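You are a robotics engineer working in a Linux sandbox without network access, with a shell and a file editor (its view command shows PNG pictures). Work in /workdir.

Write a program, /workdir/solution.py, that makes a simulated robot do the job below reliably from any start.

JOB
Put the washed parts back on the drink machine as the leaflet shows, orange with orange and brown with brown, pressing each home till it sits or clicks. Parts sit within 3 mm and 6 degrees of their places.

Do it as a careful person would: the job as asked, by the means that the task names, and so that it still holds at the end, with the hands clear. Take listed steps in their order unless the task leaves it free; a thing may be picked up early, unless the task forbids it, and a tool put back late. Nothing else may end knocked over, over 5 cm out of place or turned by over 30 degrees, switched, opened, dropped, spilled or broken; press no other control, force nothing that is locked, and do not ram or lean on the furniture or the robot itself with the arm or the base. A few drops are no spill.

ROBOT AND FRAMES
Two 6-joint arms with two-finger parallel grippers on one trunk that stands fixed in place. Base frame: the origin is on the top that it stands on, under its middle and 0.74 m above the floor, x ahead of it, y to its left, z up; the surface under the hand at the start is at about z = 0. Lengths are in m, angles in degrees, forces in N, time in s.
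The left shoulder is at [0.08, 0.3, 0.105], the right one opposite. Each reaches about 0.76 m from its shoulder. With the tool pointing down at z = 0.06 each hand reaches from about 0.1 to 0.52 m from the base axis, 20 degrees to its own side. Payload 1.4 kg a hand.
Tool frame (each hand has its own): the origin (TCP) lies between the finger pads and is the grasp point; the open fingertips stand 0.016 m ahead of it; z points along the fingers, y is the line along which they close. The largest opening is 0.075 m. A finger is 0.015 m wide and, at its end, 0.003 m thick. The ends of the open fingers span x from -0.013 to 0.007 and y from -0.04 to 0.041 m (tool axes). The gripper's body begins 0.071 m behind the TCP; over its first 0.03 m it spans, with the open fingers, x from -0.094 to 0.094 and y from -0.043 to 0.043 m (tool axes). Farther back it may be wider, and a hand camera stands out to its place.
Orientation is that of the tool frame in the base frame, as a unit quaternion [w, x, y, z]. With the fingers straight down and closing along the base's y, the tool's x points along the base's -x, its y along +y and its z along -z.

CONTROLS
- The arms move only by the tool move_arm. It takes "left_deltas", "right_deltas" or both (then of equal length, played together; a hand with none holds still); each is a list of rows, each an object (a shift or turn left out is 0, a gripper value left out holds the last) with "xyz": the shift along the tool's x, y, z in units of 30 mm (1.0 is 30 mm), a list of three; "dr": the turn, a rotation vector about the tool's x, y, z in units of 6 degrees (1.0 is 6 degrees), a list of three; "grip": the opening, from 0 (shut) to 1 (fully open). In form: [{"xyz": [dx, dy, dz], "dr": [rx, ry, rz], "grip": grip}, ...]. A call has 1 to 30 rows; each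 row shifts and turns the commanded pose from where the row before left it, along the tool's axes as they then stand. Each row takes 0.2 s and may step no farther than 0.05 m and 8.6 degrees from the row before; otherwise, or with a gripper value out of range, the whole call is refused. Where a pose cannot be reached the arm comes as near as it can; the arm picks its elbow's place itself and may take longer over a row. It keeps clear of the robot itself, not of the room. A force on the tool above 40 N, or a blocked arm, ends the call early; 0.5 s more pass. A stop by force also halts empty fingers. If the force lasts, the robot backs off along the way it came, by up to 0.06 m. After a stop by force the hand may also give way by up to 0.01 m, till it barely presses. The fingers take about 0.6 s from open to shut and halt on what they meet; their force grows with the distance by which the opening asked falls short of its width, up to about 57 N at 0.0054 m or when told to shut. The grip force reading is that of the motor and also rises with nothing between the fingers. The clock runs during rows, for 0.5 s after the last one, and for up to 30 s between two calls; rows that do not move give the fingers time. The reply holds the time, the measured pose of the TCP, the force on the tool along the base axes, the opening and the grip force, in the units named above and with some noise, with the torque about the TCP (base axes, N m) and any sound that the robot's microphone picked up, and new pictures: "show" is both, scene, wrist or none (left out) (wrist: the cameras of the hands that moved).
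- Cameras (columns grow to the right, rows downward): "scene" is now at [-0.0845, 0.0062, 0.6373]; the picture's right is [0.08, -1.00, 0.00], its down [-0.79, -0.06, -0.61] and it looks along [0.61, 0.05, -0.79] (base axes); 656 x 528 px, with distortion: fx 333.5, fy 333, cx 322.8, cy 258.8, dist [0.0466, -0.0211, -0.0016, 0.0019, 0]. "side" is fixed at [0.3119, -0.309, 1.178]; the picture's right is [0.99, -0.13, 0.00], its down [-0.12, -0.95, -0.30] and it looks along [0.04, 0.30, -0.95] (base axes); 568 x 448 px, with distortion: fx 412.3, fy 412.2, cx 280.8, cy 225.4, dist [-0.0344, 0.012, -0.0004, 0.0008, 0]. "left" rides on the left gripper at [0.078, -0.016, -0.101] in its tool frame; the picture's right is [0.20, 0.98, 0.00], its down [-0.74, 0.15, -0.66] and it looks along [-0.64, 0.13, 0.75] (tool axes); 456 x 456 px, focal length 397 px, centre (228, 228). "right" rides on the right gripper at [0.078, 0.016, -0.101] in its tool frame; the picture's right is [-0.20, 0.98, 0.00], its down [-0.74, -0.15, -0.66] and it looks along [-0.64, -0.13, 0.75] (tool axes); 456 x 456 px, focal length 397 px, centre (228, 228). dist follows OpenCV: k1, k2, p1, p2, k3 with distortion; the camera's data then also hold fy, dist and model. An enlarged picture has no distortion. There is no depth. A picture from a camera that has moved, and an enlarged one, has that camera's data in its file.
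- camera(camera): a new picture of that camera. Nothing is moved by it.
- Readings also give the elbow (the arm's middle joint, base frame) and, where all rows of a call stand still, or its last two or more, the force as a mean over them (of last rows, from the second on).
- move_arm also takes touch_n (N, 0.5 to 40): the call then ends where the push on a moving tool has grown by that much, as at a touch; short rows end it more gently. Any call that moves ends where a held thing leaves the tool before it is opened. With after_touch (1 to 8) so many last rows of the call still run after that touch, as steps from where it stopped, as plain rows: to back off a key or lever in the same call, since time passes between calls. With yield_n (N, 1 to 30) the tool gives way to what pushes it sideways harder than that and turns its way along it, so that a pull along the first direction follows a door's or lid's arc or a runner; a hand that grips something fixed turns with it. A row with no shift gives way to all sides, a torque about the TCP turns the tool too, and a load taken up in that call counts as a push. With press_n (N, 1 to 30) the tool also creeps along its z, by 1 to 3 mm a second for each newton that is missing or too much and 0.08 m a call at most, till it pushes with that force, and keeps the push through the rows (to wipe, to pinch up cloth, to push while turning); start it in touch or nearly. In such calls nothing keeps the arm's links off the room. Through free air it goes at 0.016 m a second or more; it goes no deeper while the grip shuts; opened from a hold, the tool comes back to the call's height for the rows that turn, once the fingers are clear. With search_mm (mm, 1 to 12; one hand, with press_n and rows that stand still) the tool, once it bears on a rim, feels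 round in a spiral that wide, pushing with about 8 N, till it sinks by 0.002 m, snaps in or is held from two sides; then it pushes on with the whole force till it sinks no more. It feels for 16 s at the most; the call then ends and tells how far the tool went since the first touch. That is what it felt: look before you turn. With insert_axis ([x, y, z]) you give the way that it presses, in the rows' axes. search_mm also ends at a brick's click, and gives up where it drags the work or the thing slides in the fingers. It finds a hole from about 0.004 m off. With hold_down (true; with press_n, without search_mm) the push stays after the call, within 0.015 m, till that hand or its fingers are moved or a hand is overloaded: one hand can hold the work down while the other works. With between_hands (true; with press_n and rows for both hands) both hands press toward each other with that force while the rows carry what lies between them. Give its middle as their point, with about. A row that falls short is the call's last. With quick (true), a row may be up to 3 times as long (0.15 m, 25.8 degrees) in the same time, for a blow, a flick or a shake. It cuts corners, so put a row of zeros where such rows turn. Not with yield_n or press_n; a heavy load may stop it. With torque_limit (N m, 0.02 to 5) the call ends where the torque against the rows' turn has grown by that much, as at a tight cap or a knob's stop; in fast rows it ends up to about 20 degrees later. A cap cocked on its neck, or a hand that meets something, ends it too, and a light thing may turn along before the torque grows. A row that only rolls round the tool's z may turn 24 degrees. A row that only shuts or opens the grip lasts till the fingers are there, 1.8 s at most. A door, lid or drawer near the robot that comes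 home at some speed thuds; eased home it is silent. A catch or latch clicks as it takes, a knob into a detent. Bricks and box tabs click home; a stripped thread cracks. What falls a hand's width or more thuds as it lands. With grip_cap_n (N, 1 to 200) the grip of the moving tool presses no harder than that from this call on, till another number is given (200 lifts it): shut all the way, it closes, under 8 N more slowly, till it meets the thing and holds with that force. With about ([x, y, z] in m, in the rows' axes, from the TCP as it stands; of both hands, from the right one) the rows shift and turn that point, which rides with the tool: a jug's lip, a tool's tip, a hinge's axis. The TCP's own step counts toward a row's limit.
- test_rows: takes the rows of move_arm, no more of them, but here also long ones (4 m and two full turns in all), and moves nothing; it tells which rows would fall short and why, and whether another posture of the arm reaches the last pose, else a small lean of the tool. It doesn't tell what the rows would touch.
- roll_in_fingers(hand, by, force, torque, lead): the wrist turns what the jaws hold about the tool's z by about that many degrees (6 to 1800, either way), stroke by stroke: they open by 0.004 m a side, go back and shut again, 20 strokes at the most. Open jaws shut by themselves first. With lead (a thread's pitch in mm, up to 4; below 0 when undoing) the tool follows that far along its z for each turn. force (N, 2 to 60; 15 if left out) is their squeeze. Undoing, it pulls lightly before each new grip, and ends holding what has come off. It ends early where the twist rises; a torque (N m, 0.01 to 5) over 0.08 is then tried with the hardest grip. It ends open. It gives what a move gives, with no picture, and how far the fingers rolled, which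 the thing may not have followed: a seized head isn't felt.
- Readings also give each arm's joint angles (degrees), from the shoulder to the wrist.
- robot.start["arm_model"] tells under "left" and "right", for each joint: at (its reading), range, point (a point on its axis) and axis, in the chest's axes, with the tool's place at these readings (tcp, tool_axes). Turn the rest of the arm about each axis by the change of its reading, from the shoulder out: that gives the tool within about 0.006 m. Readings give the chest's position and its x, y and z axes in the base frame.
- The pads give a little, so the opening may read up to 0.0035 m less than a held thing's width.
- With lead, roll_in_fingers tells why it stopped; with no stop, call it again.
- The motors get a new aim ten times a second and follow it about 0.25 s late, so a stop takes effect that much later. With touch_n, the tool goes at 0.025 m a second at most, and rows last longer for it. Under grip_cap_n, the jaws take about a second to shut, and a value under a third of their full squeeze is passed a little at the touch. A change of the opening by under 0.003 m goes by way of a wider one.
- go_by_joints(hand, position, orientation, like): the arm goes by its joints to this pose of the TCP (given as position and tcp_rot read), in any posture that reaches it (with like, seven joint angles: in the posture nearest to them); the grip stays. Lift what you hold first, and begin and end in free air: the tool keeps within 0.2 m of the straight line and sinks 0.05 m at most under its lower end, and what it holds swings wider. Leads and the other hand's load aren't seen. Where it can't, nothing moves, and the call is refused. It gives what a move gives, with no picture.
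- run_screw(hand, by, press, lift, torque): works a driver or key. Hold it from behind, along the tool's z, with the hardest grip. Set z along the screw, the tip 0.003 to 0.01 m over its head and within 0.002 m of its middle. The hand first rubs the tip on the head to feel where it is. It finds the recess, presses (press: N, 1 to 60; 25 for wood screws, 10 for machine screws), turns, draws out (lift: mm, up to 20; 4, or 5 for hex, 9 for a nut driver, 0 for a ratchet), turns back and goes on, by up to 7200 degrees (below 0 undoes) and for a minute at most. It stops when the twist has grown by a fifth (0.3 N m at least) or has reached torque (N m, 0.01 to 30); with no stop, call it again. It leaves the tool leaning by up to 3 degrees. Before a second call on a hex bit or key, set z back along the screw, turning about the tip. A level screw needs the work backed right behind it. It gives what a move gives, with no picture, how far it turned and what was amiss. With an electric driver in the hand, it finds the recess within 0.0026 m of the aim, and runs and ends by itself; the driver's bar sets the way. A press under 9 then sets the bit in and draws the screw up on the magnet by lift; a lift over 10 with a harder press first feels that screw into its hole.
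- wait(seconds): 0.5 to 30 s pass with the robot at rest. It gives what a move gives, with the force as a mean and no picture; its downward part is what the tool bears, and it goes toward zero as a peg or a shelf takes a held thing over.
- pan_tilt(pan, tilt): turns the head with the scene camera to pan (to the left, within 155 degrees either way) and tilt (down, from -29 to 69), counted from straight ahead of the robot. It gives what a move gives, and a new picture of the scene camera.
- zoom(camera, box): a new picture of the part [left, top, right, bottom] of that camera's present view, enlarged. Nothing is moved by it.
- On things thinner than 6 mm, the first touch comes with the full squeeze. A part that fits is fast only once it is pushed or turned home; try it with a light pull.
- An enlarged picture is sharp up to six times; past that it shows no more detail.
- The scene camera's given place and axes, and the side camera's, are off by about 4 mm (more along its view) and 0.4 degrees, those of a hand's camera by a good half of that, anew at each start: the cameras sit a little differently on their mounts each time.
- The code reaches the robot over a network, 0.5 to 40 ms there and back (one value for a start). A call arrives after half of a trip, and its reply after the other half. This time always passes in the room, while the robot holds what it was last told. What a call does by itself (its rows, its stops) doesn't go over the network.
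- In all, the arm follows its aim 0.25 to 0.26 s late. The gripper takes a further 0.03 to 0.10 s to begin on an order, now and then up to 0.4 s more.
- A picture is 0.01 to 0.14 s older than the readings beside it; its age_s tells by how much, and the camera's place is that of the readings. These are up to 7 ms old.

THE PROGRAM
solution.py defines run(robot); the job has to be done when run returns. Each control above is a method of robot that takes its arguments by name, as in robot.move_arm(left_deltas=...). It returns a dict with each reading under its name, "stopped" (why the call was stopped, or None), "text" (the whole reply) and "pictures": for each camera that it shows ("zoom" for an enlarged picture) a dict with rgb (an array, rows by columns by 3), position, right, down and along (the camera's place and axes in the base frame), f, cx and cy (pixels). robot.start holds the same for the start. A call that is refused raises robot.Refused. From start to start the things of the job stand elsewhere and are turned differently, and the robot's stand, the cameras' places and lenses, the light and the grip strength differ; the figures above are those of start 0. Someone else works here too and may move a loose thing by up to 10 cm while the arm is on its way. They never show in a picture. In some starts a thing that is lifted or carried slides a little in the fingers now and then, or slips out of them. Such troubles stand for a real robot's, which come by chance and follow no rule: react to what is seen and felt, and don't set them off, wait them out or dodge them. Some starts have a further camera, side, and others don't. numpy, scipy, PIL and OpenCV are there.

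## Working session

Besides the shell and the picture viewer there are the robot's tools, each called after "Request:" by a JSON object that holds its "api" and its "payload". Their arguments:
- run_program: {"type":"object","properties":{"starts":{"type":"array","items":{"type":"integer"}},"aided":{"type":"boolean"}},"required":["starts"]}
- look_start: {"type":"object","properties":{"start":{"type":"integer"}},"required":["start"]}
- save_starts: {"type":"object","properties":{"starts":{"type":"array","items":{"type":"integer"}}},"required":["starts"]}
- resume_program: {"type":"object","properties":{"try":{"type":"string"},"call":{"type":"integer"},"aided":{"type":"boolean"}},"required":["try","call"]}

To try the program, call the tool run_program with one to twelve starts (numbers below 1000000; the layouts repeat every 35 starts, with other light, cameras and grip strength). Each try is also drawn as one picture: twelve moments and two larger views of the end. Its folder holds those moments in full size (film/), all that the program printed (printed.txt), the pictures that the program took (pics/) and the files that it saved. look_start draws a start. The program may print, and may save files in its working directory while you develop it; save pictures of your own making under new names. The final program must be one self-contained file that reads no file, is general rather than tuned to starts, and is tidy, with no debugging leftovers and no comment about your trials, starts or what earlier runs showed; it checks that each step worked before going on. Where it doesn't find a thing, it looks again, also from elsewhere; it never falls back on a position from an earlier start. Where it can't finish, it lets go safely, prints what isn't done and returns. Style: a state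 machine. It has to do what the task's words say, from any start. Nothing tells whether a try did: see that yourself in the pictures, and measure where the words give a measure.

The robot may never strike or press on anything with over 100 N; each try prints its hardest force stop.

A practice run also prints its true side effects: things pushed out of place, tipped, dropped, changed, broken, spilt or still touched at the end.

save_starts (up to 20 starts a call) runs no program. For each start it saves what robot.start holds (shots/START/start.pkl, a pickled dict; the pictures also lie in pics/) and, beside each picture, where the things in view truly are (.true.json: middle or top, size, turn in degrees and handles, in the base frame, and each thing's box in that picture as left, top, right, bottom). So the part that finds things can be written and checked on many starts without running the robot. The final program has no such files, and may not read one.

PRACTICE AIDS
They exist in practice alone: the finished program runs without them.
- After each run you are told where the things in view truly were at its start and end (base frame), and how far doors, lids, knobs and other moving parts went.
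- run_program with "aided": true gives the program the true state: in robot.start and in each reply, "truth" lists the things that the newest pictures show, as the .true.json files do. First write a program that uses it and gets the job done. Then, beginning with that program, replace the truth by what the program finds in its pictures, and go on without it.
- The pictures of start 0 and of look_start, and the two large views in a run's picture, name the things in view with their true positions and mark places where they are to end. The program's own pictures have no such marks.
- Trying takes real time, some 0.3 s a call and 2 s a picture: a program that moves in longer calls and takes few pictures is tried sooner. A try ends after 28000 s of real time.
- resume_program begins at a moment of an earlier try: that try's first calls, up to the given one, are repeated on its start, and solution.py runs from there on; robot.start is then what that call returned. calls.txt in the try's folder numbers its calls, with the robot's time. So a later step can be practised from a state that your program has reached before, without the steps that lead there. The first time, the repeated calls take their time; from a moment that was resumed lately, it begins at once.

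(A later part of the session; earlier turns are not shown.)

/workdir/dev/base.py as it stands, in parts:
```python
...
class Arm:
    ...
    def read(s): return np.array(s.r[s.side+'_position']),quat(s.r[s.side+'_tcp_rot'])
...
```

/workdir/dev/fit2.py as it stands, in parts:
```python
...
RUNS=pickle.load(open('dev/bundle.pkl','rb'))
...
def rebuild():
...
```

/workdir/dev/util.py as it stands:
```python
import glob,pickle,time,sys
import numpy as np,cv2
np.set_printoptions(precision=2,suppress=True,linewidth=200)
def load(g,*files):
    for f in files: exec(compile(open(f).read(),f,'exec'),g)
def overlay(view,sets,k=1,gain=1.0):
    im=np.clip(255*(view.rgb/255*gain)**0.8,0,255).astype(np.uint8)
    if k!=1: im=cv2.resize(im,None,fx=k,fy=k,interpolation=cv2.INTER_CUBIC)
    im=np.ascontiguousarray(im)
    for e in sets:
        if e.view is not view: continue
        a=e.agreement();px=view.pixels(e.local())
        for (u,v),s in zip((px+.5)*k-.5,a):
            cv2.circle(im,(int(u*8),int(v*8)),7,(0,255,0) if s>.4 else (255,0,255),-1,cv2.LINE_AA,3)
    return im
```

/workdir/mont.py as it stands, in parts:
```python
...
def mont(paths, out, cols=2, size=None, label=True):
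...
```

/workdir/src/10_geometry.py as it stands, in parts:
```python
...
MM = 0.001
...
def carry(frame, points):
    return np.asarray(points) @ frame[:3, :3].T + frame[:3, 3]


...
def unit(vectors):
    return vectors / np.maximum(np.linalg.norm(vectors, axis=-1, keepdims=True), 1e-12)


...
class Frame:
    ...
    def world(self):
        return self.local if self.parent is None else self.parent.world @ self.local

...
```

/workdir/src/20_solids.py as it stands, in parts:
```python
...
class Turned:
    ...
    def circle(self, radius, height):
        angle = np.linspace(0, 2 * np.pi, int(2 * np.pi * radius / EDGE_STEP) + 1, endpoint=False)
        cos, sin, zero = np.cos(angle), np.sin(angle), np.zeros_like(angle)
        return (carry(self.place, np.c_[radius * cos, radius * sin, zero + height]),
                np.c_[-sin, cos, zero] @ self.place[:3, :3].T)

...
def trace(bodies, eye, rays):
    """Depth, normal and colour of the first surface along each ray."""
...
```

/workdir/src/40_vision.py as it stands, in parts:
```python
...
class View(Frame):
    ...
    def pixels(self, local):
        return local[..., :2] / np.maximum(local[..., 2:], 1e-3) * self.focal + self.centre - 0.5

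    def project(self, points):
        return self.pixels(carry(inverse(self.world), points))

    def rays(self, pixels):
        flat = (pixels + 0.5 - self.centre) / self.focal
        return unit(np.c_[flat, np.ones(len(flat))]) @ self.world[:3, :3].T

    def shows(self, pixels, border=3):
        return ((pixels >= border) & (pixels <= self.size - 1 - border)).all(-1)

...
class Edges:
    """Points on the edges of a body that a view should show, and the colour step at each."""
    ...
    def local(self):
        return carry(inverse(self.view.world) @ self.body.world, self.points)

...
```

View /workdir/pics/c.png

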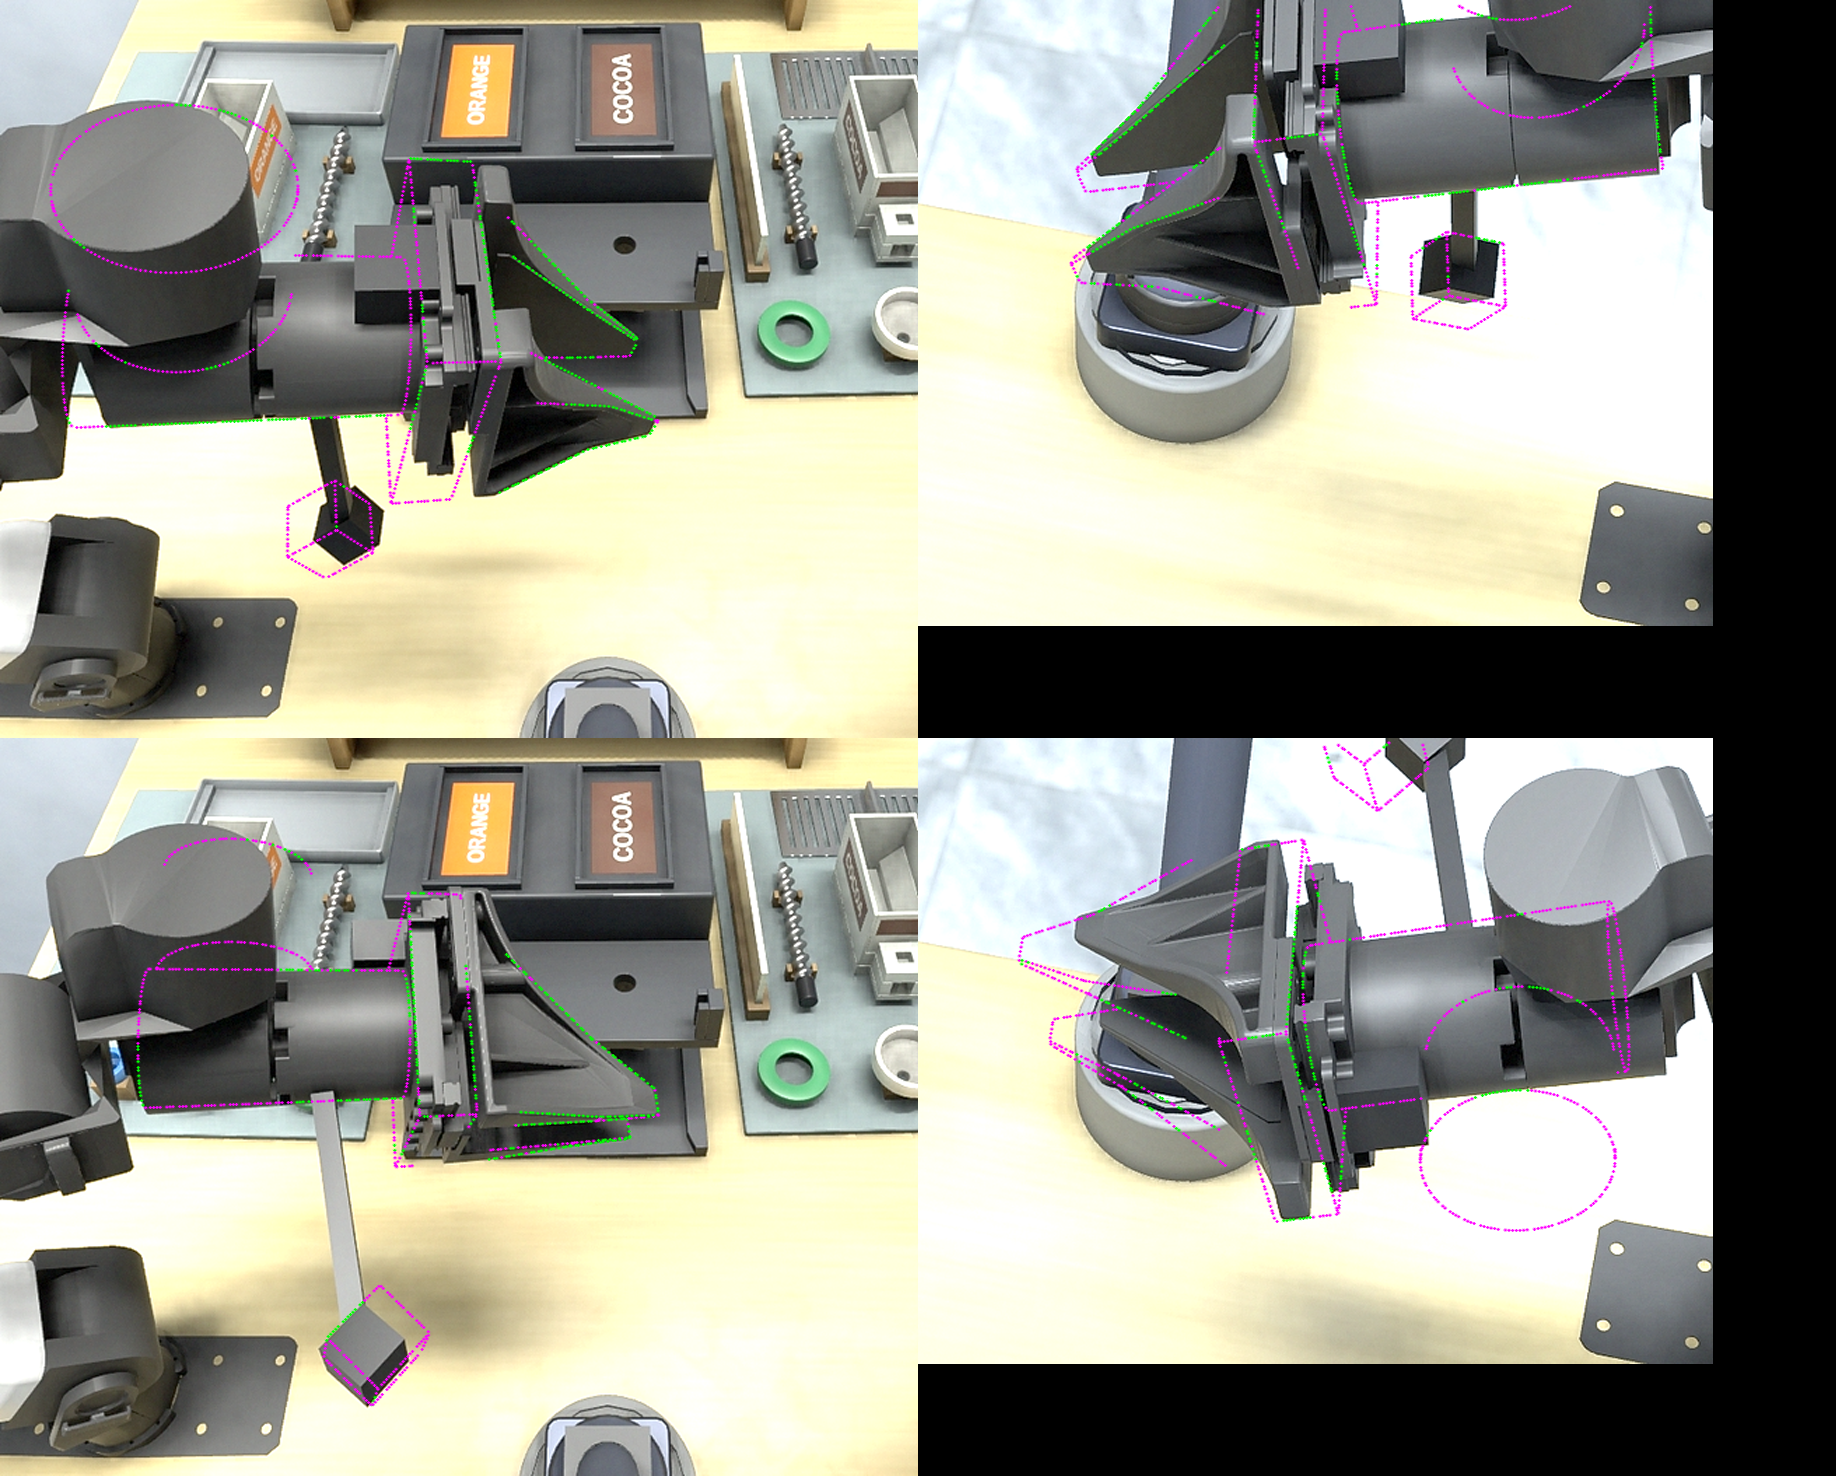

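```bash
cd /workdir; sleep 240; cat dev/fit2.out
```

```text
4.0 agree 0.712 step 1.86
3.0 agree 0.715 step 0.89
3.0 agree 0.719 step 0.72
2.5 agree 0.722 step 2.05
2.5 agree 0.726 step 1.17
machine w=109.8 top=171.9 xf=36.3 xb=169.5 sx=-46.0 sz=124.6 st=9.5 hole=7.5 hy=50.0! px=-30.5 pz=160.0 pw=100.8 pi=94.3 s0=-41.2 s1=-35.1 bx=-68.9 bz=7.8 rz=17.6 ri=96.1 rc=-55.8 rco=101.2 rx0=43.0? rx1=160.5 rw=32.3 rh=6.4 rt=3.2 lx0=56.1 lx1=146.4 lw=22.1 pz0=30.0? pz1=105.0? pww=95.0? steelx=36.8?
canister x0=-40.2 x1=69.6 w=28.0! h=80.0! t=2.9 sx=-70.0! sw=17.4 sz0=1.0 sz=44.8 hx0=-60.9 hx1=-49.4 hw=6.7 bw=8.6 b0=9.1 b1=31.7 lx0=-25.4 lx1=55.0 lz0=40.0 lz1=68.2 fw=22.0 fz0=55.3 fz1=74.1 ox=0.2 oy=-0.1 oz=0.0!
lid l=55.9 w=28.7 z0=0.4 z1=8.2 hl=23.8 hw=6.9 h=19.0 ox=0.1 oy=0.2 oz=0.0!
chute x0=-25.0! x1=24.7 xb=10.6 w=20.4 h=42.7 t=4.2 ww=20.2 ox=0.1 oy=0.1 oz=0.0!
nozzle r=13.3 ri=9.2 h=31.7 z0=20.6 rs=7.0? zi=22.9 rb=3.9 ox=-0.1 oy=0.0 oz=0.0!
funnel r=26.9 ri=23.6 h=36.8 z0=22.7 rs=8.0? zs=9.0? zi=22.6 rb=5.0 zb=11.1? ox=-0.0 oy=-0.0 oz=0.0!
trap r=26.9 ri=14.3 h=14.6 z0=0.3 rt=26.9 zt=14.6 ox=0.0 oy=-0.1 oz=0.0!
auger x0=-75.5! x1=-54.3 r=7.4 rt=2.5 xt=65.0 rtb=6.9 ox=0.4 oy=-0.1 oz=-0.0
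pan l=47.5! w=95.0! h=17.0 t=2.4 f=3.1 lz=10.2 lw=84.5 ox=0.6 oy=0.2 oz=0.0!
grille l=43.6 w=91.0! t=3.0 fl=36.0 fw=1.3 h=20.4 sl=33.5 sw=1.4 s0=15.1 sp=11.3 fx=0.2 ox=0.2 oy=-0.1 oz=0.0!
panel l=100.0! w=2.5 h=54.8 dx=49.8? dz=34.5? dr=19.5? ox=0.1 oy=0.0 oz=0.0!
matL x0=-180.0 x1=192.2 y0=-133.1 y1=156.4 t=8.0!
matR x0=-180.1 x1=189.2 y0=-156.4 y1=132.9 t=8.0!
stands nw=13.3 nz=28.3 fw=15.3 fz=21.0? a0=-39.8 a1=40.2 al=3.9 ao=12.2 ai=8.5 az=22.6 ab=14.5 pl=106.7 pw=8.9 pz=23.5
finger tz=16.0! tx0=-7.2? tx1=5.2? ty=2.2 kz=-13.1 kx0=-29.9? kx1=6.1? ky=6.8 ky0=0.3 mz=-56.6? mx0=-67.3? mx1=6.8? my=24.6? my0=2.7
```

```bash
cd /workdir; cat > dev/show3.py <<'E'
import sys;sys.path[:0]=['dev','.']
args=sys.argv[1:];sys.argv=['x']
exec(open('dev/fit2.py').read().split("if __name__")[0]);rebuild()
kind=args[0];pt=np.array(eval(args[1]))*MM;half=float(args[2]);C=[]
for i,R in enumerate(RUNS):
    for j,(v,bodies,scene) in enumerate(R['groups']):
        for b in bodies:
            if getattr(b,'kind','')!=kind: continue
            P=carry(b.world,pt);px=v.project(P);d=np.linalg.norm(P-v.world[:3,3])
            if not v.shows(px,25): continue
            if trace(scene,v.world[:3,3],v.rays(px[None]))[0][0]<d-.04: continue
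            C.append((d/v.focal[0],i,j,b,px,unit(P-v.world[:3,3])@b.world[:3,:3]))
C.sort(key=lambda c:c[0]);ims=[];used=[]
for m,i,j,b,px,w in C:
    if any(w@u>.985 for u in used): continue
    used.append(w);v,bodies,scene=RUNS[i]['groups'][j];k=220/(half*MM/m)
    A=np.array([[k,0,220-k*px[0]],[0,k,220-k*px[1]]]);im=cv2.warpAffine(v.rgb,A,(440,440),flags=cv2.INTER_CUBIC);im=np.clip(255*(np.clip(im,0,255)/np.percentile(im,99))**.8,0,255).astype(np.uint8)
    e=Edges(v,b,scene,1)
    for u,w in v.pixels(e.local())@A[:,:2].T+A[:,2]: cv2.circle(im,(int(u*8),int(w*8)),7,(255,0,255),-1,cv2.LINE_AA,3)
    ims.append(im[::-1,::-1] if hasattr(v,'G') else im)
    if len(ims)==8: break
mont(ims,'pics/a.png',4)
E
python3 dev/show3.py canister "(-60,0,25)" 50
```

```text
(no output)
```

View /workdir/pics/a.png

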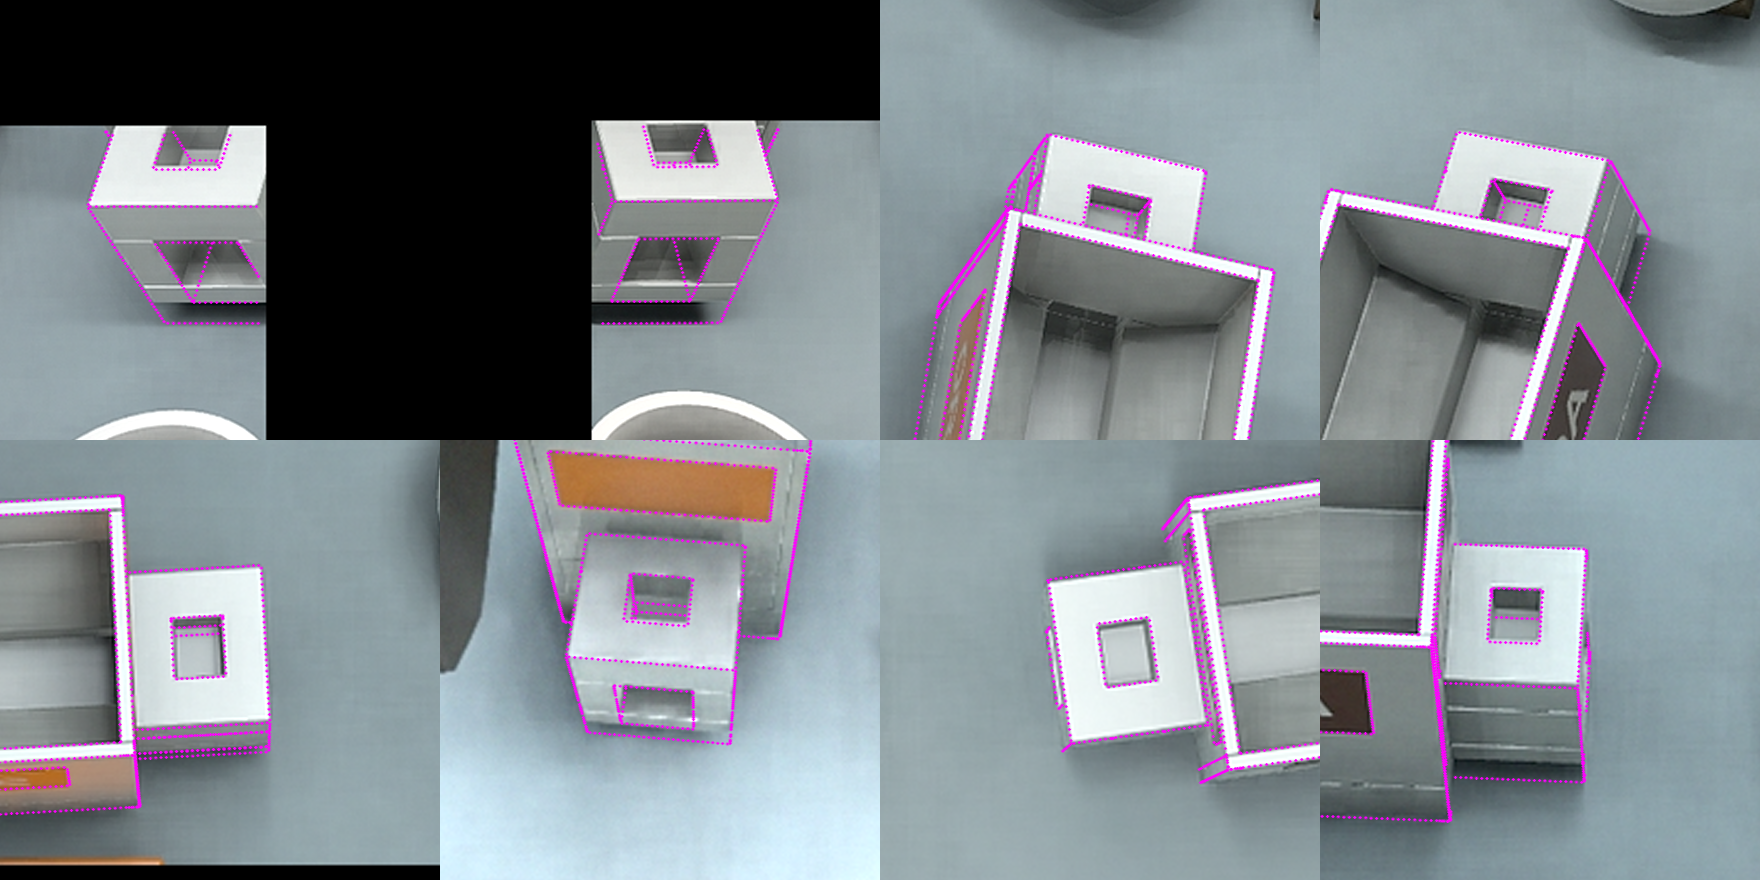

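```bash
cd /workdir; for a in "auger (-45,0,0) 45" "chute (0,0,22) 45" "nozzle (0,0,18) 30" "lid (20,0,10) 50" "panel (0,50,30) 65" "funnel (0,0,20) 40"; do set -- $a; python3 dev/show3.py $1 "$2" $3; cp pics/a.png pics/s_$1.png; done; python3 - <<'E'
from PIL import Image
for out,names in(('a',('auger','chute','nozzle')),('b',('lid','panel','funnel'))):
    m=Image.new('RGB',(1760,1320))
    for i,n in enumerate(names): m.paste(Image.open(f'pics/s_{n}.png').crop((0,0,1760,440)),(0,440*i))
    m.save(f'pics/{out}.png')
E
```

```text
(no output)
```

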